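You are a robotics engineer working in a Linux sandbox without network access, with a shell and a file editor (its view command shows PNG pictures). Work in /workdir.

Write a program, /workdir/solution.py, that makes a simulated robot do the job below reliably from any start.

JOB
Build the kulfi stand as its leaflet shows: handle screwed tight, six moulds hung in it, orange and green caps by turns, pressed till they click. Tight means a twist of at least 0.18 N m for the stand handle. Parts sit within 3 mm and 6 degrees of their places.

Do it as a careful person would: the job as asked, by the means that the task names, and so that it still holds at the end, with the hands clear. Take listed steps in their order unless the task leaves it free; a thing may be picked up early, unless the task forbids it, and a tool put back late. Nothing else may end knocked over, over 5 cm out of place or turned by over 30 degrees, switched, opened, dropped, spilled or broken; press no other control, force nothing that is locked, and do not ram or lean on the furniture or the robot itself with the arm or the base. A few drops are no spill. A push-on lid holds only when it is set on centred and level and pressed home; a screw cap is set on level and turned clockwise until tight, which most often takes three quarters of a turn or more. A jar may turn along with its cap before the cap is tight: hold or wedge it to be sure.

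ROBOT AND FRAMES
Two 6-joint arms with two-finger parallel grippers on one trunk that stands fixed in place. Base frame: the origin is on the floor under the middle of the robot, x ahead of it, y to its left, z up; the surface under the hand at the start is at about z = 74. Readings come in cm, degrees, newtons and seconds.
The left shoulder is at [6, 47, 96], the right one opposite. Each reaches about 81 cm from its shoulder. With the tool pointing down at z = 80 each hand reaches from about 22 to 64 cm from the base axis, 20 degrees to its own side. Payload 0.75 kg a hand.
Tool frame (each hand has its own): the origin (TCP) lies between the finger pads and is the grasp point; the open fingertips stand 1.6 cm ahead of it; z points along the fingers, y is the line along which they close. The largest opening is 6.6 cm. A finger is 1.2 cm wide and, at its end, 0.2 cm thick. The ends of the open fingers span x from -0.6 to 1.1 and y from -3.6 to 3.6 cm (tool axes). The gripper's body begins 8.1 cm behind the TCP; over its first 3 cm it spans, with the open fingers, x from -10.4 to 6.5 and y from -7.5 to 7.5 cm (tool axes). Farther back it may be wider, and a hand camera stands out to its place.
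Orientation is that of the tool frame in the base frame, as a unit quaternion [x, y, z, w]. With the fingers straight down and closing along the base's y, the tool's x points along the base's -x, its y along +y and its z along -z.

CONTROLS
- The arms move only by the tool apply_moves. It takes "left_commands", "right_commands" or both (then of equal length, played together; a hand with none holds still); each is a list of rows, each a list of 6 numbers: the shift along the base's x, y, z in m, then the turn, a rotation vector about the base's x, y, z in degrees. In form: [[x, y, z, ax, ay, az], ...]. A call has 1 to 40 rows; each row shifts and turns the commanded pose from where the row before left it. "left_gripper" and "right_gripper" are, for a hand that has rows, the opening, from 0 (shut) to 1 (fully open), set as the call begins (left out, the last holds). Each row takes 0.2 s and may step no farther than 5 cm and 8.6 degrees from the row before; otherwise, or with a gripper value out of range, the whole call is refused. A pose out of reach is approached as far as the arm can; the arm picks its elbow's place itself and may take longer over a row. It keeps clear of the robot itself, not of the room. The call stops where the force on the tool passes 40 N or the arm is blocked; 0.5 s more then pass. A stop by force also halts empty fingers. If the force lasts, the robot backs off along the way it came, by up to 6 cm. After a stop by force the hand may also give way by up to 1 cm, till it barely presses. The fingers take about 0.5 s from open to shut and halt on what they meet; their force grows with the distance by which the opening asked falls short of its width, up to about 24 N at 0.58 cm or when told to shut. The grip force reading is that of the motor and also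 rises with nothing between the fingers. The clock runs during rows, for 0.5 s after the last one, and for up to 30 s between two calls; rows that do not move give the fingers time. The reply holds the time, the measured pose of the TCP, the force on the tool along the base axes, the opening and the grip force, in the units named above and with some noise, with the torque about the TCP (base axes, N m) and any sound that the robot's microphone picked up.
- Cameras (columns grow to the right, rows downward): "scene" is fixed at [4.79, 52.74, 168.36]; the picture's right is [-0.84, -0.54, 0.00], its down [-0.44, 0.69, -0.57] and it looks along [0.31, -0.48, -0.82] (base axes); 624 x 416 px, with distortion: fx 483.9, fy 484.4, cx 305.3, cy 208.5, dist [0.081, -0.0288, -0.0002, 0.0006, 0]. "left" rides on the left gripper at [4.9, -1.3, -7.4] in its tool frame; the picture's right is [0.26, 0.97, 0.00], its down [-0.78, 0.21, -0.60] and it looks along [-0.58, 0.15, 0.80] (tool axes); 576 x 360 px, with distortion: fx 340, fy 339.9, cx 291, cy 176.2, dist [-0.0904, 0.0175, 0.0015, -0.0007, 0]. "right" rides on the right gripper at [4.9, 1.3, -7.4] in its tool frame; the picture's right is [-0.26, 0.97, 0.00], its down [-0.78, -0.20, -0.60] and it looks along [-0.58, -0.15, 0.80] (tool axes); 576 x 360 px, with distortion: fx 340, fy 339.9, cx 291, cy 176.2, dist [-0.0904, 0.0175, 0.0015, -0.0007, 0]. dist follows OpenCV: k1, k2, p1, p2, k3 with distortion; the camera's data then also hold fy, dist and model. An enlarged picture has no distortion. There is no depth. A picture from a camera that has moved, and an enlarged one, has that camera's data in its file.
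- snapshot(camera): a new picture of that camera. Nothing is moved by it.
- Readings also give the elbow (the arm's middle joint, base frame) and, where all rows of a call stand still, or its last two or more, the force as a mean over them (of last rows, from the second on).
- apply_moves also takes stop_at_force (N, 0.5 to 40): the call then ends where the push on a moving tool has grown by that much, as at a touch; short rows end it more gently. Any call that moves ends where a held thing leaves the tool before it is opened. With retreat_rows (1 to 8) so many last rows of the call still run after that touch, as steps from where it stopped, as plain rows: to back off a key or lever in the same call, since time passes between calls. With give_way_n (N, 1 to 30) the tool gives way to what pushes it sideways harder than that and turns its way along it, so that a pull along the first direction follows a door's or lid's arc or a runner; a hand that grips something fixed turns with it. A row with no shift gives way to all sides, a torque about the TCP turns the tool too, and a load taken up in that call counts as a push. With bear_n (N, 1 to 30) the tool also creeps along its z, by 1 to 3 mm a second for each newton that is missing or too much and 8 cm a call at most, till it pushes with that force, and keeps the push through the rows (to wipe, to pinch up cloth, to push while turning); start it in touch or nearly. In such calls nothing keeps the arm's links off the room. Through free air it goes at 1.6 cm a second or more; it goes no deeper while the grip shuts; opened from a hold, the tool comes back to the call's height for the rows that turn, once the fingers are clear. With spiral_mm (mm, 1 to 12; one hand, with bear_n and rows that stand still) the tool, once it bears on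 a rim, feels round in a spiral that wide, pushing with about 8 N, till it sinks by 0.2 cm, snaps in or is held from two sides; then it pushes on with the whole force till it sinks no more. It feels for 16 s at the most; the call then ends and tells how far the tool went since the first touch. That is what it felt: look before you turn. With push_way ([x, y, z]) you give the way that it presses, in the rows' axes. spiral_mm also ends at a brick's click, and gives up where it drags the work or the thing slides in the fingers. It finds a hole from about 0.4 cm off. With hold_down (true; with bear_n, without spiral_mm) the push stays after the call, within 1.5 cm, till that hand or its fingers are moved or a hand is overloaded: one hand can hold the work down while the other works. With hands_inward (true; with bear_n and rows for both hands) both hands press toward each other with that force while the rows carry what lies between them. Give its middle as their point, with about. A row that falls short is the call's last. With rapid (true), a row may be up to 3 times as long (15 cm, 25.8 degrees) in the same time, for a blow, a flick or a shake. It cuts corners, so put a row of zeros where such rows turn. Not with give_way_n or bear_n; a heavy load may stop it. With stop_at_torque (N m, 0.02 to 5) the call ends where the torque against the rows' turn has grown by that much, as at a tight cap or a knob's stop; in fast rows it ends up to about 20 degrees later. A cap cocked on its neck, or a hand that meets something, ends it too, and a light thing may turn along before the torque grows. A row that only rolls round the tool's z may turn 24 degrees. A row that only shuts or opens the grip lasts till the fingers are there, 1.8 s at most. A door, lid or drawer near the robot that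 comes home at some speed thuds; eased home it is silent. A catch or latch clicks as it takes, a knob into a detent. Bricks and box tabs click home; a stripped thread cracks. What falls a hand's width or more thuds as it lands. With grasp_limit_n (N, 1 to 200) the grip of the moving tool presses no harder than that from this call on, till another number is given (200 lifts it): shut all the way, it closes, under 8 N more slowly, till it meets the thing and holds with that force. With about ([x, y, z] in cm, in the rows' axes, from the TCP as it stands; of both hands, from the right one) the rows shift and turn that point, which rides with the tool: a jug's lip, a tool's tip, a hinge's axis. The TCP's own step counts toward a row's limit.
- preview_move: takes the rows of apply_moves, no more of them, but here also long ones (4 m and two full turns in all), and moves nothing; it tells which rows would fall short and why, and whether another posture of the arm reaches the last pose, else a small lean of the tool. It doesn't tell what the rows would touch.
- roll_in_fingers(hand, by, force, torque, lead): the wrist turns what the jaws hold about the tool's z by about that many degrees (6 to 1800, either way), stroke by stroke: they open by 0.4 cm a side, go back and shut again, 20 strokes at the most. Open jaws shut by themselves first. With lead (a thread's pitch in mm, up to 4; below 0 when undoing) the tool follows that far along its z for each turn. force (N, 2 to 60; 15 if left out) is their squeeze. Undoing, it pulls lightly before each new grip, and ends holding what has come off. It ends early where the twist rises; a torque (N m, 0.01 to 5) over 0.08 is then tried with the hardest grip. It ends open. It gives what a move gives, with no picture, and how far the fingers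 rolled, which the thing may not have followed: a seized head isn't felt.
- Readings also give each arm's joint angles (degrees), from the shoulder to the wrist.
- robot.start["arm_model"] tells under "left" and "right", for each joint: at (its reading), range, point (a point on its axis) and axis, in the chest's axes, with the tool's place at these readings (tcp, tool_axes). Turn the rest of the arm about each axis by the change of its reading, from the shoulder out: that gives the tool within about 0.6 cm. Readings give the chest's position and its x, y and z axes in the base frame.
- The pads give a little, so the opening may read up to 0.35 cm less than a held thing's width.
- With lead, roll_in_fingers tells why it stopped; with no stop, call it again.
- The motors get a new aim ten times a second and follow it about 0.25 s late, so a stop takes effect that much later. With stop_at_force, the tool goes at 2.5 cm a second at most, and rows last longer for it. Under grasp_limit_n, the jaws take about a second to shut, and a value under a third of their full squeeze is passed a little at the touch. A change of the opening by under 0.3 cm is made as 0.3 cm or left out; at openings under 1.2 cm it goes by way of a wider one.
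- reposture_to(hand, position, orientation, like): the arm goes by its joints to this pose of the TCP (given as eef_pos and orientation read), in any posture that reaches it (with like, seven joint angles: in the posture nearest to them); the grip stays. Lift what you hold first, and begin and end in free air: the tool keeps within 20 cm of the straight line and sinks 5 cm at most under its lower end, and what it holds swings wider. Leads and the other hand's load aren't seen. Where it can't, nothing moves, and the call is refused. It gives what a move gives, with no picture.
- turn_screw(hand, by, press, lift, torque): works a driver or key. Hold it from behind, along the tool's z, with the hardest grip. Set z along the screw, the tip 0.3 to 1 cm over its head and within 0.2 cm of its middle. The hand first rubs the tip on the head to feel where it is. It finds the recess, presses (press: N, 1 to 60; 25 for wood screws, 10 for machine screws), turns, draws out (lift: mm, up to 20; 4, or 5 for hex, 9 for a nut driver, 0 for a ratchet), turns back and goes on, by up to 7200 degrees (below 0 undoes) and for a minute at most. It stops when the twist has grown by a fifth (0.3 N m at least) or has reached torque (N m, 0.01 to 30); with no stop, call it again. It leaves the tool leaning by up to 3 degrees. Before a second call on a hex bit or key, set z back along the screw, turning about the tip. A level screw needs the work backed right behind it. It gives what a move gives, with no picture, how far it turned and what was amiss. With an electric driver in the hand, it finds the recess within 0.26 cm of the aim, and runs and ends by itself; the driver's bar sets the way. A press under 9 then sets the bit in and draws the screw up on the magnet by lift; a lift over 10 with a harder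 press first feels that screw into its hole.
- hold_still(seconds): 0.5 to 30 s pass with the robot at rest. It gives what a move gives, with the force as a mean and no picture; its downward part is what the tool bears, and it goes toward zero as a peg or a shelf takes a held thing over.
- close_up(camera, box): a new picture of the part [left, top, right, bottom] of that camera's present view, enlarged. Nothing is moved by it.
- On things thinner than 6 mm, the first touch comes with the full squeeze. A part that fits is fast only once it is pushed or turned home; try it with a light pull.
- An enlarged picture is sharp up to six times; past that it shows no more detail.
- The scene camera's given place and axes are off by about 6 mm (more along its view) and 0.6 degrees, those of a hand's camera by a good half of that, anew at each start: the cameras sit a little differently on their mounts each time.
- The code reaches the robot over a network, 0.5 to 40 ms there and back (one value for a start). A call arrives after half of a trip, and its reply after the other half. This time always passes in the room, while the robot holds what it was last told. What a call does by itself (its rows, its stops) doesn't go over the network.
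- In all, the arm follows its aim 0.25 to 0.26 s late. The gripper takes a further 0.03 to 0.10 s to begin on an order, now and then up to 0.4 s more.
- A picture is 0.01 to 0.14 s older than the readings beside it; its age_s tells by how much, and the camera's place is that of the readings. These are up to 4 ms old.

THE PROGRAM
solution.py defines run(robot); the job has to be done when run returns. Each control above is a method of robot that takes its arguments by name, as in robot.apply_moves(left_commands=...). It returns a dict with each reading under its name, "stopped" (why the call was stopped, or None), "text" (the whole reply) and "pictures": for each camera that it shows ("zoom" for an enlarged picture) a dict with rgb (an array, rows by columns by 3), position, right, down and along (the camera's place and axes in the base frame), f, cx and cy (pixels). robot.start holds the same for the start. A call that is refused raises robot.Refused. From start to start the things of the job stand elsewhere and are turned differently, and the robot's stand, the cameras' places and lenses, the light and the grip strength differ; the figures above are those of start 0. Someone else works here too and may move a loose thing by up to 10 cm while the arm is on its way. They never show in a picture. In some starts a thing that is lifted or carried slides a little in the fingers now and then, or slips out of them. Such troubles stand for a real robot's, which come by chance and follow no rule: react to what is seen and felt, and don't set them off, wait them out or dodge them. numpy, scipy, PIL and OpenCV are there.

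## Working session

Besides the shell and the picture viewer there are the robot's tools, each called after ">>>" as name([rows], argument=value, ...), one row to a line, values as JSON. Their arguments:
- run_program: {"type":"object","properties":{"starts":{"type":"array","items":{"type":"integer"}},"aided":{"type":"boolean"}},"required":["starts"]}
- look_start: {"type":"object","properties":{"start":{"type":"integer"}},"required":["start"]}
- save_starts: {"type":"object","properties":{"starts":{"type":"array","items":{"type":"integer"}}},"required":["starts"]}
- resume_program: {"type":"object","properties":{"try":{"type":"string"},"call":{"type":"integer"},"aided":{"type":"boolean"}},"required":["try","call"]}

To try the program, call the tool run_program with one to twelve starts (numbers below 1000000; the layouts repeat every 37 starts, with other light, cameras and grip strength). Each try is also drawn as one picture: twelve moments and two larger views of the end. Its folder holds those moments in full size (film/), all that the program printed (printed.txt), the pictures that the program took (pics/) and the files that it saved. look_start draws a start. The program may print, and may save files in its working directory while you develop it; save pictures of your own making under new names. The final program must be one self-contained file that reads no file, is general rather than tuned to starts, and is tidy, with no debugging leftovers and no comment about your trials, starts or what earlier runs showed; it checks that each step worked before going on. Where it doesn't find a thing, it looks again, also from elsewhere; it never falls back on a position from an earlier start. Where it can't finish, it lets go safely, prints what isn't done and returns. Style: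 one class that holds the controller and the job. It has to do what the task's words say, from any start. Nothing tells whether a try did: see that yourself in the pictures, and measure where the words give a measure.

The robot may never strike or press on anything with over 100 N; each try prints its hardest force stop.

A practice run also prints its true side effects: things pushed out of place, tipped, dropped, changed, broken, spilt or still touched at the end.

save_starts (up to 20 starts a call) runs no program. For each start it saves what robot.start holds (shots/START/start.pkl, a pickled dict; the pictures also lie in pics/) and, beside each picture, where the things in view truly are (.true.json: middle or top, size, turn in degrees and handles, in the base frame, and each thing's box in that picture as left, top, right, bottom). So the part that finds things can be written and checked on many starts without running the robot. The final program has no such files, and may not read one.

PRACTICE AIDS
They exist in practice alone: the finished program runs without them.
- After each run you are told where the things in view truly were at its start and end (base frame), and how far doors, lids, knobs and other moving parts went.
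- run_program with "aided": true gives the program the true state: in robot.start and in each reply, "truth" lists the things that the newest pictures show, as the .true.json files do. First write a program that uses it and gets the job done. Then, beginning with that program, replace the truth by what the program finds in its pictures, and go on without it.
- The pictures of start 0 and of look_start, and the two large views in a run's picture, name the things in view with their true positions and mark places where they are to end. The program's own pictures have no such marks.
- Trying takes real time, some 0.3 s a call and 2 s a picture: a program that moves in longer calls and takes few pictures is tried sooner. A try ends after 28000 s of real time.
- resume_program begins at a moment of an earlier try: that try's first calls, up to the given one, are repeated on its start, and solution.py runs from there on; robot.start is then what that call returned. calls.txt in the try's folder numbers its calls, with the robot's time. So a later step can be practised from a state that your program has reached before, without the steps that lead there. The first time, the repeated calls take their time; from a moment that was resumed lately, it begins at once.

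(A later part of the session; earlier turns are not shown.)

```bash
cd /workdir && cat src/00*.py src/10_geometry.py src/20_shapes.py
```

```text
"""Builds the kulfi stand with two arms and their hand cameras.

The arms first calibrate themselves from overlapping pictures of the table. Every part is then
found by matching its outline in several pictures, and looked at again before it is taken, in the
hand, and once it is in place. Lengths are in cm and angles in degrees, in the calibrated base frame.
"""
from functools import lru_cache
from itertools import product
from types import SimpleNamespace as Record

import cv2
import numpy as np
from scipy import ndimage
from scipy.sparse import coo_matrix
from scipy.sparse.csgraph import connected_components, dijkstra
from scipy.spatial import ConvexHull, KDTree
from scipy.spatial.transform import Rotation

# ---------------------------------------------------------------- geometry

X, Y, UP = np.eye(3)


def unit(v):
    v = np.asarray(v, float)
    return v / np.maximum(np.linalg.norm(v, axis=-1, keepdims=True), 1e-12)


def length(v):
    return np.linalg.norm(v, axis=-1)


def turn(vector):
    """Rotation matrix of a rotation vector."""
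    return Rotation.from_rotvec(np.array(vector, float), degrees=True).as_matrix()


def turn_of(matrix):
    """Rotation vector of a rotation matrix."""
    return Rotation.from_matrix(matrix).as_rotvec(degrees=True)


def turns_between(frames):
    """Rotation vectors that lead from each frame to the next."""
    return turn_of(frames[1:] @ np.swapaxes(frames[:-1], 1, 2))


def spin(axis, angle):
    """Rotation matrices about the coordinate axis 0, 1 or 2."""
    angle = np.radians(angle)
    i, j = (axis + 1) % 3, (axis + 2) % 3
    matrix = np.zeros(np.shape(angle) + (3, 3))
    matrix[..., axis, axis] = 1
    matrix[..., i, i] = matrix[..., j, j] = np.cos(angle)
    matrix[..., j, i], matrix[..., i, j] = np.sin(angle), -np.sin(angle)
    return matrix


def angle_between(a, b):
    return np.degrees(np.arctan2(length(np.cross(a, b)), (a * b).sum(-1)))


def swing(a, b):
    """The shortest rotation that takes direction a to direction b."""
    return turn(unit(np.cross(a, b)) * angle_between(a, b))


def frame_along(axis):
    """A frame whose z is the given axis."""
    return swing(UP, axis) if axis[2] > -0.999 else swing(-UP, axis) @ spin(0, 180)


def bearing(v):
    return np.degrees(np.arctan2(v[..., 1], v[..., 0]))


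def heading(angle):
    return spin(2, angle)[..., 0]


def box(xs, ys, zs):
    return np.array(list(product(xs, ys, zs)), float)


def hull(points):
    """A convex body: its corners, and its faces as rows (normal, offset)."""
    shell = ConvexHull(points)
    return Record(corners=shell.points[shell.vertices], faces=np.unique(shell.equations.round(4), axis=0))


def placed(body, origin, frame):
    normals = body.faces[:, :3] @ frame.T
    return Record(corners=body.corners @ frame.T + origin, faces=np.c_[normals, body.faces[:, 3] - normals @ origin])


def distance_to(body, points):
    """Signed distance of points from a convex body; near its corners it reads short."""
    return (body.faces[:, :3] @ points.T + body.faces[:, 3:]).max(0)


def skin_of_bodies(bodies):
    """Points that fill convex bodies coarsely."""
    shares = np.array([0, 0.25, 0.5])[:, None, None, None]
    return np.concatenate([(shares * b.corners[:, None] + (1 - shares) * b.corners).reshape(-1, 3) for b in bodies])


def hidden(points, eye, bodies, margin=0.0):
    """Which points lie behind or in one of the bodies, seen from the eye."""
    covered = np.zeros(len(points), bool)
    for body in bodies:
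        near = (body.faces[:, :3] @ eye + body.faces[:, 3] - margin)[:, None]
        far = body.faces[:, :3] @ points.T + body.faces[:, 3:] - margin
        if ((near[:, 0] > 0) & (far.min(1, initial=1) > 0)).any():
            continue
        crossing = near / np.where(near == far, 1e-9, near - far)
        enter = np.where(far <= near, crossing, 0).max(0, initial=0)
        leave = np.where(far > near, crossing, 1).min(0, initial=1)
        covered |= enter < leave
    return covered


def circle(centre, axis, radius, count):
    """Points on a circle, and its tangents there."""
    frame = frame_along(axis)
    angles = np.arange(count) * 360 / count
    return centre + radius * heading(angles) @ frame.T, heading(angles + 90) @ frame.T


def segment(start, end, step):
    """Points on a straight line, and its tangents there."""
    count = max(2, int(length(end - start) / step))
    share = (np.arange(count)[:, None] + 0.5) / count
    return start + share * (end - start), np.tile(unit(end - start), (count, 1))


def joined(curves):
    return tuple(np.concatenate(column) for column in zip(*curves))


# ---------------------------------------------------------------- the robot

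UPPER_ARM, FOREARM, HAND = np.hypot(30, 6), 30.0, 20.0
ELBOW_OFFSET = np.degrees(np.arctan2(6, 30))
JOINT_LOW = np.array([-60, -66, 20, -120, 14, -167.0])    # clear of limits, full stretch and a straight wrist
JOINT_HIGH = np.array([120, 66, 168, 120, 120, 167.0])
HOME = np.array([-5.0, -25, 100, 0, 100, 0])
FULL_GAP, FINGERTIP = 6.6, 1.6
PLATFORM = hull(box((-20, 17), (-65, 65), (70, 82)))
FOREARM_BODY = hull(box((-4, 4), (-4, 4), (-3, FOREARM + 3)))
FINGER_SECTIONS = ((1.6, -0.2, 0.85, 0.25), (0, -0.75, 1.15, 0.95), (-2.5, -1.85, 1.9, 2.25),
                   (-5, -2.7, 2.8, 2.7), (-6, -2.8, 2.8, 3.1), (-7.8, -2.4, 2.4, 3.0))    # z, x from, x to, thickness
CALIBRATION_SPREAD = np.r_[1, 2, 2, 4, 4, 4, [1] * 3, [0.4] * 6]    # joint zeros, shoulder, camera shift and turn


def shoulder(side):
    return np.array([6, -47.0 * side, 96])


def forward(side, q):
    """TCP, tool frame, elbow and wrist at joint angles q; side is -1 for the left arm and 1 for the right."""
    q = np.moveaxis(np.asarray(q, float), -1, 0)
    base = spin(2, side * q[0])
    elbow = shoulder(side) + UPPER_ARM * (base @ spin(1, q[1] + ELBOW_OFFSET))[..., 2]
    forearm = base @ spin(1, q[1] + q[2])
    wrist = elbow + FOREARM * forearm[..., 2]
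    frame = forearm @ spin(2, side * q[3]) @ spin(1, q[4]) @ spin(2, side * q[5])
    return wrist + HAND * frame[..., 2], frame, elbow, wrist


def inverse(side, tcp, frame):
    """Joint angles for tool poses; a pose out of reach comes out with a straight elbow."""
    wrist = tcp - HAND * frame[..., 2] - shoulder(side)
    reach = length(wrist)
    slope = angle_between(wrist, UP)

    def corner(near, far):
        return np.degrees(np.arccos(np.clip((near ** 2 + reach ** 2 - far ** 2) / (2 * near * reach), -1, 1)))

    upper, lower = slope - corner(UPPER_ARM, FOREARM), slope + corner(FOREARM, UPPER_ARM)
    rest = np.swapaxes(spin(2, bearing(wrist)) @ spin(1, lower), -1, -2) @ frame
    return np.stack([side * bearing(wrist), upper - ELBOW_OFFSET, lower - upper + ELBOW_OFFSET,
                     side * bearing(rest[..., 2]), angle_between(rest[..., 2], UP),
                     side * bearing(rest[..., 2, :] * [-1, 1, 0])], -1)


def joint_room(q):
    """Degrees left to the nearest joint limit."""
    return np.minimum(q - JOINT_LOW, JOINT_HIGH - q).min(-1)


def joint_play(q):
    """Middle and half width of the band in which each joint's reading trails its command."""
    tcp, _, _, wrist = forward(1, q)
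    lever = length((0.75 * wrist + 0.25 * tcp - shoulder(1))[:2])
    return (np.array([0, 0.034 * lever - 0.25, 0.42, 0, 0, 0]),
            np.array([0.15, 0.3 + 0.015 * lever, 0.35, 0.2, 0.22, 0.2]))


def lens_place(side):
    return np.array([4.9, 1.3 * side, -7.4])


@lru_cache(None)
def gripper(side, gap_mm):
    """The gripper as convex bodies in the tool frame, the two fingers first."""
    half = gap_mm / 20
    fingers = [[(x, way * y, z) for z, left, right, thickness in FINGER_SECTIONS
                for x in (left, right) for y in (half, half + thickness)] for way in (1, -1)]
    rail = box((-2.2, 2.2), (-7.6, 7.6), (-8, -10.5))
    camera = box((2, 6.5), (1.3 * side - 2, 1.3 * side + 2), (-7.9, -11))
    bracket = np.r_[box((-10.6, -6), (-3.2, 3.2), (-8.3, -13)), box((-12, -2), (-3.2, 3.2), (-11, -15))]
    wrist = box((-3.2, 3.2), (-3.8, 3.8), (-10, -23))
    return [hull(points) for points in (*fingers, rail, camera, bracket, wrist)]


def base_room(side, q):
    """How far the hand stays from the robot's platform and from the arm's own column."""
    tcp, frame = forward(side, q)[:2]
    points = np.concatenate([body.corners for body in gripper(side, 50)]) @ frame.T + tcp
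    platform = np.maximum(points[:, 0] - 19, points[:, 2] - 83.7)
    column = np.maximum(length((points - shoulder(side))[:, :2]) - 12, points[:, 2] - 102)
    return min(platform.min(), column.min())


def aimed_camera(side, target, distance, azimuth, lean, roll, rise=0.2):
    """Tool pose whose camera sees the target from a distance, leaning from straight down towards an azimuth."""
    ray = unit(np.array([-0.58, -0.15 * side, 0.8]) + rise * np.array([0.78, 0.2 * side, 0.6]))
    frame = spin(2, azimuth) @ spin(1, -np.asarray(lean)) @ spin(2, roll) @ spin(1, 180) @ swing(ray, UP)
    return target - frame @ ray * np.asarray(distance)[..., None] - frame @ lens_place(side), frame


# ---------------------------------------------------------------- the things of the job

TABLE, BOARD_TOP, RACK_TOP = 74.0, 74.8, 80.8
BOARD = (17.0, 12.5)                                      # half length and half width
RACK_ENDS, RACK_HALF_WIDTH = (-7.5, 16.5), 8.0            # in the mould board's frame
RACK_HOLES = box((-3.5, 4.5, 12.5), (-4, 4), (0,))
DISC_HOLES = 6.2 * heading(60.0 * np.arange(6))
DISC_PLATE, HOLE_RADIUS = 0.38, 1.88


def turned_shape(profile, rings=(), recess=None, holes=(), colour=None, tinted=()):
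    """A solid of revolution. Profile and rings are (radius, height); a recess is (radius, height, mouth radius)."""
    profile = np.array(profile, float)
    slices = [(a, b) for a, b in zip(profile, profile[1:]) if b[1] > a[1]]
    bodies = [hull(np.concatenate([circle(z * UP, UP, r, 12)[0] for r, z in ends])) for ends in slices]
    rim = np.r_[[(0.1, profile[0, 1])], profile, [(0.1, profile[-1, 1])]]
    stations = np.concatenate([np.linspace(a, b, int(length(b - a) / 0.9) + 1, endpoint=False)
                               for a, b in zip(rim, rim[1:])] + [rim[-1:]])
    skin = np.concatenate([circle(z * UP, UP, r, int(2 * np.pi * r / 0.7) + 1)[0] for r, z in stations])
    return Record(profile=profile, slices=slices, rings=list(rings), recess=recess, holes=holes, wires=(),
                  bodies=bodies, skin=skin, height=profile[-1, 1], colour=colour, tinted=np.array(tinted, float))


def flat_shape(outlines, holes=(), bodies=()):
    """A thing known by closed outlines and holes in level planes."""
    wires = [(a, b) for corners in outlines for a, b in zip(corners, np.roll(corners, 1, 0))]
    skin = [box(*(np.linspace(low, high, int((high - low) / 0.9) + 1) for low, high in zip(b.min(0), b.max(0))))
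            for b in bodies]
    return Record(profile=(), slices=(), rings=[], recess=None, holes=holes, wires=wires, height=0.0, colour=None,
                  bodies=[hull(b) for b in bodies], skin=np.concatenate(skin + [np.zeros((0, 3))]))


def rectangle(xs, ys, z):
    return box(xs, ys, (z,))[[0, 1, 3, 2]]


def rack_shape():
    top, xs, w = RACK_TOP - BOARD_TOP, RACK_ENDS, RACK_HALF_WIDTH
    walls = [box(xs, (way * (w - 0.8), way * w), (0, top)) for way in (1, -1)]
    outlines = [rectangle((-BOARD[0], BOARD[0]), (-BOARD[1], BOARD[1]), 0), rectangle(xs, (-w, w), top)]
    return flat_shape(outlines, [(hole + top * UP, HOLE_RADIUS) for hole in RACK_HOLES],
                      walls + [box(xs, (-w, w), (top - 0.4, top))])


def cap_shape(colour):
    return turned_shape([(2.4, 0), (2.4, 1.6)], colour=colour, tinted=circle(1.6 * UP, UP, 1.4, 6)[0])


SHAPES = {
    'foot': turned_shape([(7.6, 0), (7.6, 0.45), (1, 0.8), (1, 1.2), (0.4, 1.2), (0.4, 10), (0.25, 10.2)]),
    'sleeve': turned_shape([(1, 0), (1, 5.8)], rings=[(0.5, 0), (0.5, 5.8)], colour='black',
                           tinted=np.outer(np.linspace(0.6, 5.2, 6), UP)),
    'disc': turned_shape([(8.8, 0), (8.8, DISC_PLATE), (1.2, DISC_PLATE), (1.2, 2)], rings=[(0.44, 2)],
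                         holes=[(hole + DISC_PLATE * UP, HOLE_RADIUS) for hole in DISC_HOLES]),
    'handle': turned_shape([(1.08, 0), (1.08, 1.4), (0.78, 1.4), (0.78, 5.8), (1.46, 6.45), (1.46, 8), (1.08, 8.4)],
                           rings=[(0.5, 0)], colour='black', tinted=np.outer(np.linspace(0.6, 7.8, 8), UP)),
    'mould': turned_shape([(0.8, 0), (1.86, 5.3), (2.1, 5.6), (2.1, 8.0), (2.03, 8.6)], rings=[(1.85, 8.6)],
                          recess=(1.78, 8.0, 1.85), colour='steel', tinted=np.outer(np.linspace(1.5, 7.5, 7), UP)),
    'orange cap': cap_shape('orange'),
    'green cap': cap_shape('green'),
    'cap board': flat_shape([rectangle((-BOARD[0], BOARD[0]), (-BOARD[1], BOARD[1]), 0)]),
    'rack': rack_shape(),
    'table edge': flat_shape([np.array([-20 * Y, 20 * Y])]),
}
GRIPS = {    # width, and ways to hold it: (height of the grasp on the thing, depth of the grasp in the fingers)
    'foot': (0.8, [(8.3, 0.5)]),
    'sleeve': (2.0, [(4.9, 0.6), (5.0, 1.0)]),
    'disc': (2.4, [(1.45, 0.8)]),
    'handle': (2.95, [(7.15, 0.6)]),
    'mould': (4.2, [(7.3, 0.6), (7.7, 0.9)]),
    'orange cap': (4.8, [(0.95, 0.9)]),
    'green cap': (4.8, [(0.95, 0.9)]),
}


def thing(kind, origin, frame, **more):
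    return Record(kind=kind, shape=SHAPES[kind], origin=np.array(origin, float), frame=frame, **more)


def resting_frame(axis):
    """The frame with that z whose y is level."""
    return spin(2, bearing(axis)) @ spin(1, angle_between(axis, UP))


def point_on(part, height):
    return part.origin + height * part.frame[:, 2]


def middle_of(part):
    return point_on(part, part.shape.height / 2)


def tilt_of(part):
    return angle_between(part.frame[:, 2], UP)


def bodies_of(parts):
    return [placed(body, part.origin, part.frame) for part in parts for body in part.shape.bodies]


def skin_of(part):
    return part.shape.skin @ part.frame.T + part.origin


def hold_of(kind, height, depth, lean, across=0.25):
    """A thing's pose in the tool frame: gripped at a height on its axis, with the tool leaning from that axis."""
    frame = spin(1, 180 - lean).T
    return thing(kind, np.array([across, 0, depth]) - height * frame[:, 2], frame)


def carried(hold, tcp, frame):
    """Where a held thing is."""
    return thing(hold.kind, tcp + frame @ hold.origin, frame @ hold.frame)


def seen_from(part, tcp, frame):
    """A thing's pose in a tool's frame."""
    return thing(part.kind, (part.origin - tcp) @ frame, frame.T @ part.frame)


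def tool_for(hold, origin, frame):
    """The tool poses that put a held thing at given poses."""
    tool = frame @ hold.frame.T
    return origin - tool @ hold.origin, tool


def self_hidden(shape, points, eye):
    """Which points of a solid of revolution the solid itself hides; all in its own frame."""
    covered = np.zeros(len(points), bool)
    sight = eye - points
    sight[:, 2] += 1e-9
    for (r0, z0), (r1, z1) in shape.slices:
        ends = (np.array([[z0 + 0.01], [z1 - 0.01]]) - points[:, 2]) / sight[:, 2]
        first, last = np.maximum(ends.min(0), 0), np.minimum(ends.max(0), 1)
        slope = (r1 - r0) / (z1 - z0)
        radius, growth = r0 - 0.01 + slope * (points[:, 2] - z0), slope * sight[:, 2]
        a = (sight[:, :2] ** 2).sum(1) - growth ** 2
        b = (sight[:, :2] * points[:, :2]).sum(1) - radius * growth
        c = (points[:, :2] ** 2).sum(1) - radius ** 2
        t = np.array([first, last, np.clip(-b / np.maximum(a, 1e-9), first, last)])
        covered |= (first < last) & ((a * t * t + 2 * b * t + c).min(0) < 0)
    return covered


@lru_cache(None)
def fixed_edges(kind, step):
    shape = SHAPES[kind]
    rings = [(z * UP, r) for r, z in [*shape.profile, *shape.rings]] + list(shape.holes)
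    return joined([circle(centre, UP, r, int(max(8, 2 * np.pi * r / step))) for centre, r in rings]
                  + [segment(a, b, step) for a, b in shape.wires])


def outline(part, eye, step):
    """Points and tangents of the part's edges and contours that face the eye."""
    shape, eye = part.shape, (eye - part.origin) @ part.frame
    curves = [fixed_edges(part.kind, step)]
    towards = unit(eye * [1, 1, 0])
    for (r0, z0), (r1, z1) in shape.slices:
        cosine = (r0 + (r1 - r0) / (z1 - z0) * (eye[2] - z0)) / max(length(eye[:2]), 1e-6)
        if z1 - z0 > step and abs(cosine) < 1:
            for way in (1, -1):
                out = cosine * towards + way * np.sqrt(1 - cosine ** 2) * np.array([-towards[1], towards[0], 0])
                curves.append(segment(z0 * UP + r0 * out, z1 * UP + r1 * out, step))
    points, tangents = joined(curves)
    seen = ~(self_hidden(shape, points, eye) if shape.slices else hidden(points, eye, shape.bodies, -0.05))
    points, tangents = points[seen], tangents[seen]
    if shape.recess and eye[2] > shape.height:
        radius, z, mouth = shape.recess
        ring, along = circle(z * UP, UP, radius, int(2 * np.pi * radius / step))
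        seen = length((ring + (eye - ring) * (shape.height - z) / (eye[2] - z))[:, :2]) < mouth - 0.1
        points, tangents = np.r_[points, ring[seen]], np.r_[tangents, along[seen]]
    return points @ part.frame.T + part.origin, tangents @ part.frame.T


def rest_poses(kind):
    """The ways a thing may rest: (height of its middle, tilt, bearings to try)."""
    ground, half = (TABLE + BOARD_TOP) / 2, SHAPES[kind].height / 2
    around = np.arange(0, 360, 12)
    return {'foot': [(TABLE + half, 0, [0])],
            'disc': [(BOARD_TOP + half, 0, np.arange(0, 60, 5))],
            'sleeve': [(ground + half, 0, [0]), (ground + 1, 90, np.arange(0, 180, 12))],
            'handle': [(ground + half, 0, [0]), (ground + 1.45, 89, around)],
            'mould': [(TABLE + half, 0, [0]), (BOARD_TOP + 0.2 + half, 0, [0]), (ground + 1.6, 82, around)],
            'cap board': [(BOARD_TOP, 0, np.arange(-20, 21, 2))],
            'table edge': [(TABLE, 0, np.arange(-10, 11, 1))],
            'rack': [(BOARD_TOP, 0, np.arange(-20, 21, 2))]}.get(kind, [(ground + 0.2 + half, 0, [0])])

cat: 'src/00*.py': No such file or directory
```

```bash
cd /workdir && cat src/30_pictures.py src/40_finding.py
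```

```text
# ---------------------------------------------------------------- pictures

def project(view, points):
    local = (points - view.eye) @ view.frame
    depth = np.maximum(local[..., 2], 0.3)
    x, y = local[..., 0] / depth, local[..., 1] / depth
    k1, k2, p1, p2, _ = view.distortion
    r = np.minimum(x * x + y * y, 2)
    gain = 1 + k1 * r + k2 * r * r
    return view.centre + view.focal * np.stack([x * gain + 2 * p1 * x * y + p2 * (r + 2 * x * x),
                                                y * gain + 2 * p2 * x * y + p1 * (r + 2 * y * y)], -1)


def camera_rays(view, pixels):
    """Directions of pixels in the camera's own frame."""
    matrix = np.array([[view.focal[0], 0, view.centre[0]], [0, view.focal[1], view.centre[1]], [0, 0, 1]])
    flat = cv2.undistortPoints(np.array(pixels, float).reshape(-1, 1, 2), matrix, view.distortion)[:, 0]
    return unit(np.c_[flat, np.ones(len(flat))])


def in_picture(view, pixels, border=3):
    rows, columns = view.rgb.shape[:2]
    return ((pixels > border) & (pixels < np.array([columns, rows]) - 1 - border)).all(-1)


def sample(image, pixels):
    pixels = np.asarray(pixels, np.float32)
    return cv2.remap(image, pixels[..., 0], pixels[..., 1], cv2.INTER_LINEAR, borderMode=cv2.BORDER_REPLICATE)


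def lab_of(view):
    return cv2.GaussianBlur(cv2.cvtColor(view.rgb.astype(np.float32) / 255, cv2.COLOR_RGB2Lab), (0, 0), 0.7)


def robot_mask(view):
    """1 where the picture is free of the robot itself."""
    rows, columns = view.rgb.shape[:2]
    grid = np.stack(np.meshgrid(np.arange(2, columns, 4), np.arange(2, rows, 4)), -1)
    far = view.eye + 70 * camera_rays(view, grid) @ view.frame.T
    free = ~hidden(far, view.eye, view.robot, 0.15).reshape(grid.shape[:2])
    free = cv2.erode(free.astype(np.uint8), np.ones((3, 3)))
    return cv2.resize(free, (columns, rows), interpolation=cv2.INTER_NEAREST)


def keypoints(view):
    """Rays, descriptors and weights of a picture's SIFT features."""
    finder = cv2.SIFT_create(1500, contrastThreshold=0.01, enable_precise_upscale=True)
    found, codes = finder.detectAndCompute(cv2.cvtColor(view.rgb, cv2.COLOR_RGB2GRAY), robot_mask(view))
    if len(found) < 2:
        return np.tile(UP, (2, 1)), np.zeros((2, 128), np.float32), np.zeros(2)
    sizes = np.array([point.size for point in found])
    return (camera_rays(view, [point.pt for point in found]), np.sqrt(codes / codes.sum(1, keepdims=True)),
            1 / (1 + (sizes / 6) ** 2))


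def feature_tracks(features):
    """Features seen in three pictures or more: for each sighting its picture, track, ray and weight."""
    first = np.cumsum([0] + [len(rays) for rays, _, _ in features])
    links = [np.zeros((0, 2), int)]
    for i in range(len(features)):
        for j in range(i):
            likeness = features[i][1] @ features[j][1].T
            a, b = np.arange(len(likeness)), likeness.argmax(1)
            second, best = np.partition(likeness, -2, axis=1)[:, -2:].T
            clear = (likeness.argmax(0)[b] == a) & (1 - best < 0.6 * (1 - second))
            if clear.sum() < 15:
                continue
            a, b = a[clear], b[clear]
            here, there = features[i][0][a], features[j][0][b]
            _, agree = cv2.findEssentialMat(here[:, :2] / here[:, 2:], there[:, :2] / there[:, 2:], np.eye(3),
                                            cv2.RANSAC, 0.999, 1 / 340)
            if agree is not None and agree.sum() >= 12:
                links.append(np.c_[a + first[i], b + first[j]][agree.ravel() > 0])
    links = np.concatenate(links)
    _, track = connected_components(coo_matrix((np.ones(len(links)), links.T), (first[-1],) * 2), directed=False)
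    picture = np.repeat(np.arange(len(features)), np.diff(first))
    sightings = np.bincount(track)
    pictures = np.bincount(np.unique(track * len(features) + picture) // len(features))
    keep = ((sightings >= 3) & (pictures == sightings))[track]
    return (picture[keep], np.unique(track[keep], return_inverse=True)[1],
            np.concatenate([f[0] for f in features])[keep], np.concatenate([f[2] for f in features])[keep])


def triangulate(eyes, rays, track, weight):
    """The point of each track, and each sighting's miss in pixels and its range."""
    across = (np.eye(3) - rays[:, :, None] * rays[:, None, :]) * weight[:, None, None]
    normal = np.stack([np.bincount(track, term) for term in across.reshape(-1, 9).T], 1).reshape(-1, 3, 3)
    pull = np.stack([np.bincount(track, term) for term in np.einsum('nij,nj->in', across, eyes)], 1)
    points = np.linalg.solve(normal + 1e-10 * np.eye(3), pull[..., None])[..., 0]
    sight = points[track] - eyes
    return points, (unit(sight) - rays) * 340, length(sight)


def camera_pose(side, errors, q, eye, frame):
    """Where a camera truly is that reads as (eye, frame), given its arm's errors."""
    read_tcp, read_tool = forward(side, q)[:2]
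    tcp, tool = forward(side, q + errors[:6])[:2]
    return (tcp + errors[6:9] + tool @ (read_tool.T @ (eye - read_tcp) + errors[9:12]),
            tool @ turn(errors[12:]) @ read_tool.T @ frame)


def bundle_adjust(views, errors):
    """Both arms' errors (2 x 15) that make the pictures agree, their covariance, and the well-seen points."""
    picture, track, rays, trust = feature_tracks([view.features for view in views])
    spread = np.tile(CALIBRATION_SPREAD, 2)

    def solve(guess, weight):
        poses = [camera_pose(v.side, guess.reshape(2, -1)[int(v.side > 0)], v.q, *v.read_pose) for v in views]
        eyes, frames = (np.array(column)[picture] for column in zip(*poses))
        return triangulate(eyes, np.einsum('nij,nj->ni', frames, rays), track, weight)

    errors, weight, ranges = errors.ravel(), trust, np.full(len(track), 40.0)
    for tolerance in (20, 8, 3, 1.5, 1, 0.7, 0.6, 0.6):
        for _ in range(3):
            _, miss, ranges = solve(errors, weight / ranges ** 2)
            ranges = np.clip(ranges, 10, 300)
            weight = trust / (1 + (length(miss) / tolerance) ** 2)
        points, miss, _ = solve(errors, weight / ranges ** 2)
        scale = np.sqrt(weight)[:, None] / tolerance
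        slopes = np.stack([((solve(errors + nudge, weight / ranges ** 2)[1] - miss) * scale).ravel() / 0.01
                           for nudge in 0.01 * np.eye(len(errors))], 1)
        covariance = np.linalg.inv(slopes.T @ slopes + np.diag(spread ** -2))
        errors = errors - covariance @ (slopes.T @ (miss * scale).ravel() + errors / spread ** 2)
    good = length(miss) < 0.8
    frames = np.array([view.read_pose[1] for view in views])[picture]
    sight = np.einsum('nij,nj->ni', frames, rays) * good[:, None]
    count = np.bincount(track, good)
    parallax = 1 - length(np.stack([np.bincount(track, s) for s in sight.T], 1)) / np.maximum(count, 1)
    return errors.reshape(2, -1), covariance, points[(count >= 3) & (parallax > 0.005)]


# ---------------------------------------------------------------- finding and measuring things

COLOURS = ('black', 'orange', 'green', 'steel')
DIRECTIONS = 8
SEEN = 1 << 16    # a map holds SEEN where the view is free, plus the strength of what it shows


def colour_shares(rgb):
    """How much pixels have each of the COLOURS, from 0 to 1."""
    red, green, blue = np.moveaxis(rgb.astype(np.float32) + 1, -1, 0)
    black = np.minimum((135 - rgb.max(-1).astype(np.float32)) / 35, (0.62 - (red - blue) / red) / 0.12)
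    orange = np.minimum(np.minimum(((red - blue) / red - 0.62) / 0.08, (red - 140) / 40), (red / green - 1.1) / 0.1)
    steel = np.minimum((0.5 - (red - blue) / red) / 0.12, (red - 90) / 40)
    return np.clip([black, orange, (green / np.maximum(red, blue) - 1.05) / 0.15, steel], 0, 1)


def shows_colour(part):
    """An upright mould only mirrors the table."""
    return part.shape.colour and (part.kind != 'mould' or tilt_of(part) > 45)


def ground_maps(view, low, size, cell, level, blur):
    """Edge strength by direction, and colours, of a picture laid onto a level plane."""
    xs, ys = (low[i] + cell * np.arange(size[i]) for i in range(2))
    grid = np.stack([*np.meshgrid(xs, ys, indexing='ij'), np.full(size, level)], -1)
    pixels = project(view, grid)
    if not hasattr(view, 'free'):
        view.free = robot_mask(view)
    free = in_picture(view, pixels) & (sample(view.free, pixels) > 0) & ((grid - view.eye) @ view.frame[:, 2] > 3)
    footprint = cell * view.focal[0] / length(grid.mean((0, 1)) - view.eye)
    rgb = sample(cv2.GaussianBlur(view.rgb, (0, 0), max(0.6, 0.45 * footprint)), pixels)
    lab = cv2.cvtColor(rgb.astype(np.float32) / 255, cv2.COLOR_RGB2Lab)
    dx, dy = (cv2.Sobel(lab, -1, *order, scale=1 / 8) for order in ((0, 1), (1, 0)))
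    xx, xy, yy = (dx * dx).sum(-1), (dx * dy).sum(-1), (dy * dy).sum(-1)
    layers = []
    for angle in np.arange(DIRECTIONS) * 2 * np.pi / DIRECTIONS:
        along = (xx + yy + (xx - yy) * np.cos(angle)) / 2 + xy * np.sin(angle)
        edge = np.maximum(xx + yy - 4 * along, 0).astype(np.float32)
        edge = edge / (edge + 2.0 ** 2)
        edge = cv2.GaussianBlur(edge, (0, 0), blur / cell)
        layers.append(0.5 + (edge - 0.8 * cv2.blur(edge, (int(2.5 / cell) | 1,) * 2)) / 2)
    layers += list(0.35 + 0.5 * colour_shares(rgb))
    return (np.array(layers) * 255 + SEEN).astype(np.int32) * free


def search(kinds, centre, radius, views, step=0.5):
    """The best-matching rest poses of each kind within a square around the centre: (score, part), best first."""
    cell, level = 0.4 * step, TABLE + 3
    offsets = np.arange(-radius, radius + step / 2, step)
    shapes = [SHAPES[kind] for kind in kinds]
    reach = radius + 7 + max(BOARD[0] if shape.wires else shape.profile[:, 0].max() for shape in shapes)
    low, count = np.asarray(centre[:2]) - reach, int(2 * reach / cell)
    trials = []
    for kind in kinds:
        for height, tilt, bearings in rest_poses(kind):
            for frame in spin(2, np.array(bearings, float)) @ spin(1, tilt):
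                origin = np.array([*centre[:2], height]) - frame[:, 2] * SHAPES[kind].height / 2
                trials.append(thing(kind, origin, frame))
    strength, seen, asked = np.zeros((3, len(trials), len(offsets), len(offsets)), np.float32)
    for view in views:
        maps = ground_maps(view, low, (count, count), cell, level, 0.3 * step).ravel()
        for index, trial in enumerate(trials):
            points, tangents = outline(trial, view.eye, 1.5 if trial.shape.wires else 0.6)
            sight = points - view.eye
            flat = tangents - sight * (tangents[:, 2:] / sight[:, 2:])
            layer = np.round(bearing(flat) * DIRECTIONS / 180).astype(int) % DIRECTIONS
            if shows_colour(trial):
                tinted = np.tile(trial.shape.tinted, (3, 1)) @ trial.frame.T + trial.origin
                sight = np.r_[sight, tinted - view.eye]
                layer = np.r_[layer, [DIRECTIONS + COLOURS.index(trial.shape.colour)] * len(tinted)]
            scale = (level - view.eye[2]) / np.minimum(sight[:, 2:], -1)
            i, j = (np.clip((view.eye[k] + scale * (sight[:, k:k + 1] + offsets) - low[k]) / cell + 0.5, 0,
                            count - 1).astype(np.int32) for k in range(2))
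            total = maps.take(((layer[:, None].astype(np.int32) * count + i) * count)[:, :, None] + j[:, None]).sum(0)
            strength[index] += total % SEEN / 127.5 - total // SEEN
            seen[index] += total // SEEN
            asked[index] += len(layer)
    score = strength / (seen + 0.3 * asked / len(views) + 0.1 * asked)
    found = []
    for kind in kinds:
        chosen = [index for index, trial in enumerate(trials) if trial.kind == kind]
        for upright in (True, False):
            group = np.array([index for index in chosen if (tilt_of(trials[index]) < 1) == upright], int)
            if not len(group):
                continue
            best = score[group].max(0)
            for i, j in np.argwhere(best == ndimage.maximum_filter(best, int(2.5 / step) | 1)):
                trial = trials[group[score[group, i, j].argmax()]]
                found.append((best[i, j], thing(kind, trial.origin + [offsets[i], offsets[j], 0], trial.frame)))
    return sorted(found, key=lambda entry: -entry[0])


def edge_profiles(part, view, blockers, reach):
    """Across each visible edge of the part, the picture's contrast every half pixel, and how the edge moves there.

    The slopes are pixels per cm of shift and per degree of turn about the part's middle.
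    """
    scale = view.focal[0] / length(middle_of(part) - view.eye)
    size = max(part.shape.height, np.ptp(fixed_edges(part.kind, 1.0)[0][:, 0]))
    points, tangents = outline(part, view.eye, round(float(np.clip(5 / scale, size / 45, 1.0)), 1))
    pixels = project(view, points)
    keep = in_picture(view, pixels, 5) & ((points - view.eye) @ view.frame[:, 2] > 2)
    keep[keep] = ~hidden(points[keep], view.eye, view.robot, 0.08)
    keep[keep] = ~hidden(points[keep], view.eye, blockers, -0.03)
    if keep.sum() < 3:
        return None
    points, tangents, pixels = points[keep], tangents[keep], pixels[keep]
    along = unit(project(view, points + 0.01 * tangents) - pixels)
    across = along[:, ::-1] * [-1, 1]
    span = int(2 * (reach * scale + 4))
    line = pixels[:, None] + np.arange(-span - 1, span + 2)[:, None] / 2 * across[:, None]
    if not hasattr(view, 'lab'):
        view.lab = lab_of(view)
    strips = [sample(view.lab, line + shift * along[:, None]) for shift in (-1.5, 0, 1.5)]
    colours = sum(strips) / 3
    contrast = length(colours[:, 2:] - colours[:, :-2])
    slant = length(strips[2] - strips[0])[:, 1:-1] / 3
    shifts = np.stack([((project(view, points + 0.01 * axis) - pixels) * across).sum(1) / 0.01 for axis in np.eye(3)], 1)
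    return Record(contrast=contrast, clean=np.maximum(contrast - 1.5 * slant, 0), span=span, scale=scale,
                  slopes=np.c_[shifts, np.cross(points - middle_of(part), shifts) * np.pi / 180], across=across)


def nearest_edges(profile, width):
    """For each profile, the offset in pixels of the edge that fits best within about the width, and its weight."""
    contrast, offsets = profile.contrast, np.arange(1 - profile.span, profile.span) / 2
    peak = (contrast[:, 1:-1] >= contrast[:, 2:]) & (contrast[:, 1:-1] > contrast[:, :-2])
    merit = peak * np.sqrt(profile.clean[:, 1:-1]) * np.exp(-0.5 * (offsets / width) ** 2)
    row, best = np.arange(len(merit)), merit.argmax(1)
    a, b, c = (contrast[row, best + k] for k in range(3))
    offset = offsets[best] + 0.25 * np.clip((a - c) / np.minimum(a - 2 * b + c, -1e-6), -1, 1)
    return offset, np.clip((profile.clean[row, best + 1] - 0.7) / 1.5, 0, 1) * (merit.max(1) > 0)


def nudged(part, change):
    """The part shifted by change[:3] and turned about its middle by change[3:]."""
    rotation, middle = turn(change[3:]), middle_of(part)
    return thing(part.kind, middle + change[:3] + rotation @ (part.origin - middle), rotation @ part.frame)


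def fit(guess, views, spread, blockers=()):
    """The pose near the guess whose outline matches the views best.

    The columns of spread are the guess's independent uncertainties (shift, turn). The result's support is the
    share of its visible outline that lies on an edge (supports tells it for each view, NaN where too little shows),
    its evidence that outline's count of points, and its doubt the uncertainty of its middle.
    """
    part, moved = nudged(guess, np.zeros(6)), np.zeros(spread.shape[1])
    extent = length(fixed_edges(part.kind, 1.0)[0] - UP * part.shape.height / 2).max()
    wander = max(length(spread[:3].T).max(), np.radians(length(spread[3:].T).max()) * extent / 2)
    chance = np.random.default_rng(0)
    supports = np.full(len(views), np.nan)
    for stage in (1, 0.5, 0, 0, 0):
        per_view = [edge_profiles(part, view, blockers, 3 * wander * stage + 0.1) for view in views]
        profiles = [p for p in per_view if p]
        if not profiles:
            return thing(part.kind, guess.origin, guess.frame, support=0.0, supports=supports, evidence=0, doubt=np.inf)
        slopes = np.concatenate([p.slopes for p in profiles]) @ spread
        if stage:
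            moved = moved + best_change(profiles, slopes, moved, stage, wander, chance)
        else:
            change, covariance, matched = refined_change(profiles, slopes, moved)
            moved = moved + change
        part = nudged(guess, spread @ moved)
    shares = np.split(matched, np.cumsum([len(p.clean) for p in profiles])[:-1])
    supports[[bool(p) for p in per_view]] = [share.mean() if len(share) >= 10 else np.nan for share in shares]
    doubt = np.sqrt(np.linalg.eigvalsh(spread[:3] @ covariance @ spread[:3].T)[-1])
    return thing(part.kind, part.origin, part.frame, support=matched.mean(), supports=supports, evidence=len(matched),
                 doubt=doubt)


def best_change(profiles, slopes, moved, stage, wander, chance):
    """A coarse fit: tries ever closer sets of pose changes against the blurred edge profiles."""
    best = np.zeros((1, len(moved)))
    spans = np.concatenate([np.full(len(p.clean), p.span) for p in profiles])
    starts = np.cumsum(2 * spans + 1) - spans - 1
    for width in stage * np.array([1.2, 0.7, 0.4, 0.2, 0.1]):
        table = []
        for p in profiles:
            edge = p.clean ** 2 / (p.clean ** 2 + 1.5 ** 2) * (0.6 + 0.4 * p.clean / (p.clean + 6))
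            edge = edge * (p.contrast >= 0.9 * ndimage.maximum_filter1d(p.contrast, 5, axis=1))
            sigma = max(1.5, 0.4 * width * wander * p.scale)
            table.append(ndimage.gaussian_filter1d(edge, sigma, axis=1).ravel() * sigma ** 0.7)
        tries = np.r_[best, (best[:, None] + width * chance.normal(size=(len(best), 600 // len(best), len(moved))))
                      .reshape(-1, len(moved))]
        cells = np.clip(np.rint(2 * tries @ slopes.T).astype(int), -spans, spans) + starts
        merit = np.concatenate(table)[cells].mean(1) * (1 - 0.008 * ((tries + moved) ** 2).sum(1))
        best = tries[np.argsort(-merit)[:10]]
    return best[0]


def refined_change(profiles, slopes, moved):
    """A least-squares step to the nearest edges, in which each picture may be off by its calibration."""
    offsets, weights = joined([nearest_edges(p, max(1.5, 0.06 * p.scale)) for p in profiles])
    tolerance = np.concatenate([np.full(len(p.clean), max(0.7, 0.03 * p.scale)) for p in profiles])
    slack = np.zeros((len(slopes), 2 * len(profiles)))
    first = 0
    for k, p in enumerate(profiles):
        slack[first:first + len(p.across), 2 * k:2 * k + 2] = p.across * max(0.25, 0.03 * p.scale)
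        first += len(p.across)
    slopes = np.c_[slopes, slack]
    change, prior = np.zeros(slopes.shape[1]), np.r_[moved, np.zeros(slack.shape[1])]
    for _ in range(5):
        miss = (offsets - slopes @ change) / tolerance
        weight = 0.5 * weights / (1 + miss ** 2) / tolerance ** 2
        covariance = np.linalg.inv(slopes.T @ (slopes * weight[:, None]) + np.eye(len(change)))
        change = covariance @ (slopes.T @ (weight * offsets) - prior)
    count = len(moved)
    return change[:count], covariance[:count, :count], weights * np.exp(-0.25 * miss ** 2)


def loose_spread(part, shift=0.35):
    """Uncertainty of a thing found in a rest pose."""
    if tilt_of(part) > 45:
        level = unit(np.cross(UP, part.frame[:, 2]))
        return np.c_[np.diag([shift, shift, 0.4, 0, 0, 0])[:, :3], np.r_[0, 0, 0, 6 * UP], np.r_[0, 0, 0, 7 * level]]
    lean = 6 if part.kind.endswith(' cap') else 0.1 if part.shape.wires else 1
    yaw = 1 if part.shape.wires else 2.5 if part.kind == 'disc' else 0.01
    return np.diag([shift, shift, 0.4, lean, lean, yaw])


def tint_of(part, views, blockers=()):
    """How well the part has its kind's colour in the views, from 0 to 1."""
    if not shows_colour(part):
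        return 1.0
    points, shares = part.shape.tinted @ part.frame.T + part.origin, []
    for view in views:
        pixels = project(view, points)
        seen = in_picture(view, pixels) & ~hidden(points, view.eye, [*view.robot, *blockers])
        shares += list(colour_shares(sample(view.rgb, pixels[None])[0])[COLOURS.index(part.shape.colour)][seen])
    return float(np.mean(shares)) if shares else 0.0


def views_of(point, views, count):
    """The views that show a place best, as far as they do at all."""
    probes = point + np.r_[[np.zeros(3)], 5 * heading(60.0 * np.arange(6))]
    merits = [(in_picture(view, project(view, probes)) & ((probes - view.eye) @ view.frame[:, 2] > 3)
               & ~hidden(probes, view.eye, view.robot)).mean() * unit(view.eye - point)[2]
              / np.sqrt(length(view.eye - point)) for view in views]
    return [views[index] for index in np.argsort(merits)[::-1][:count] if merits[index] > 0]
```

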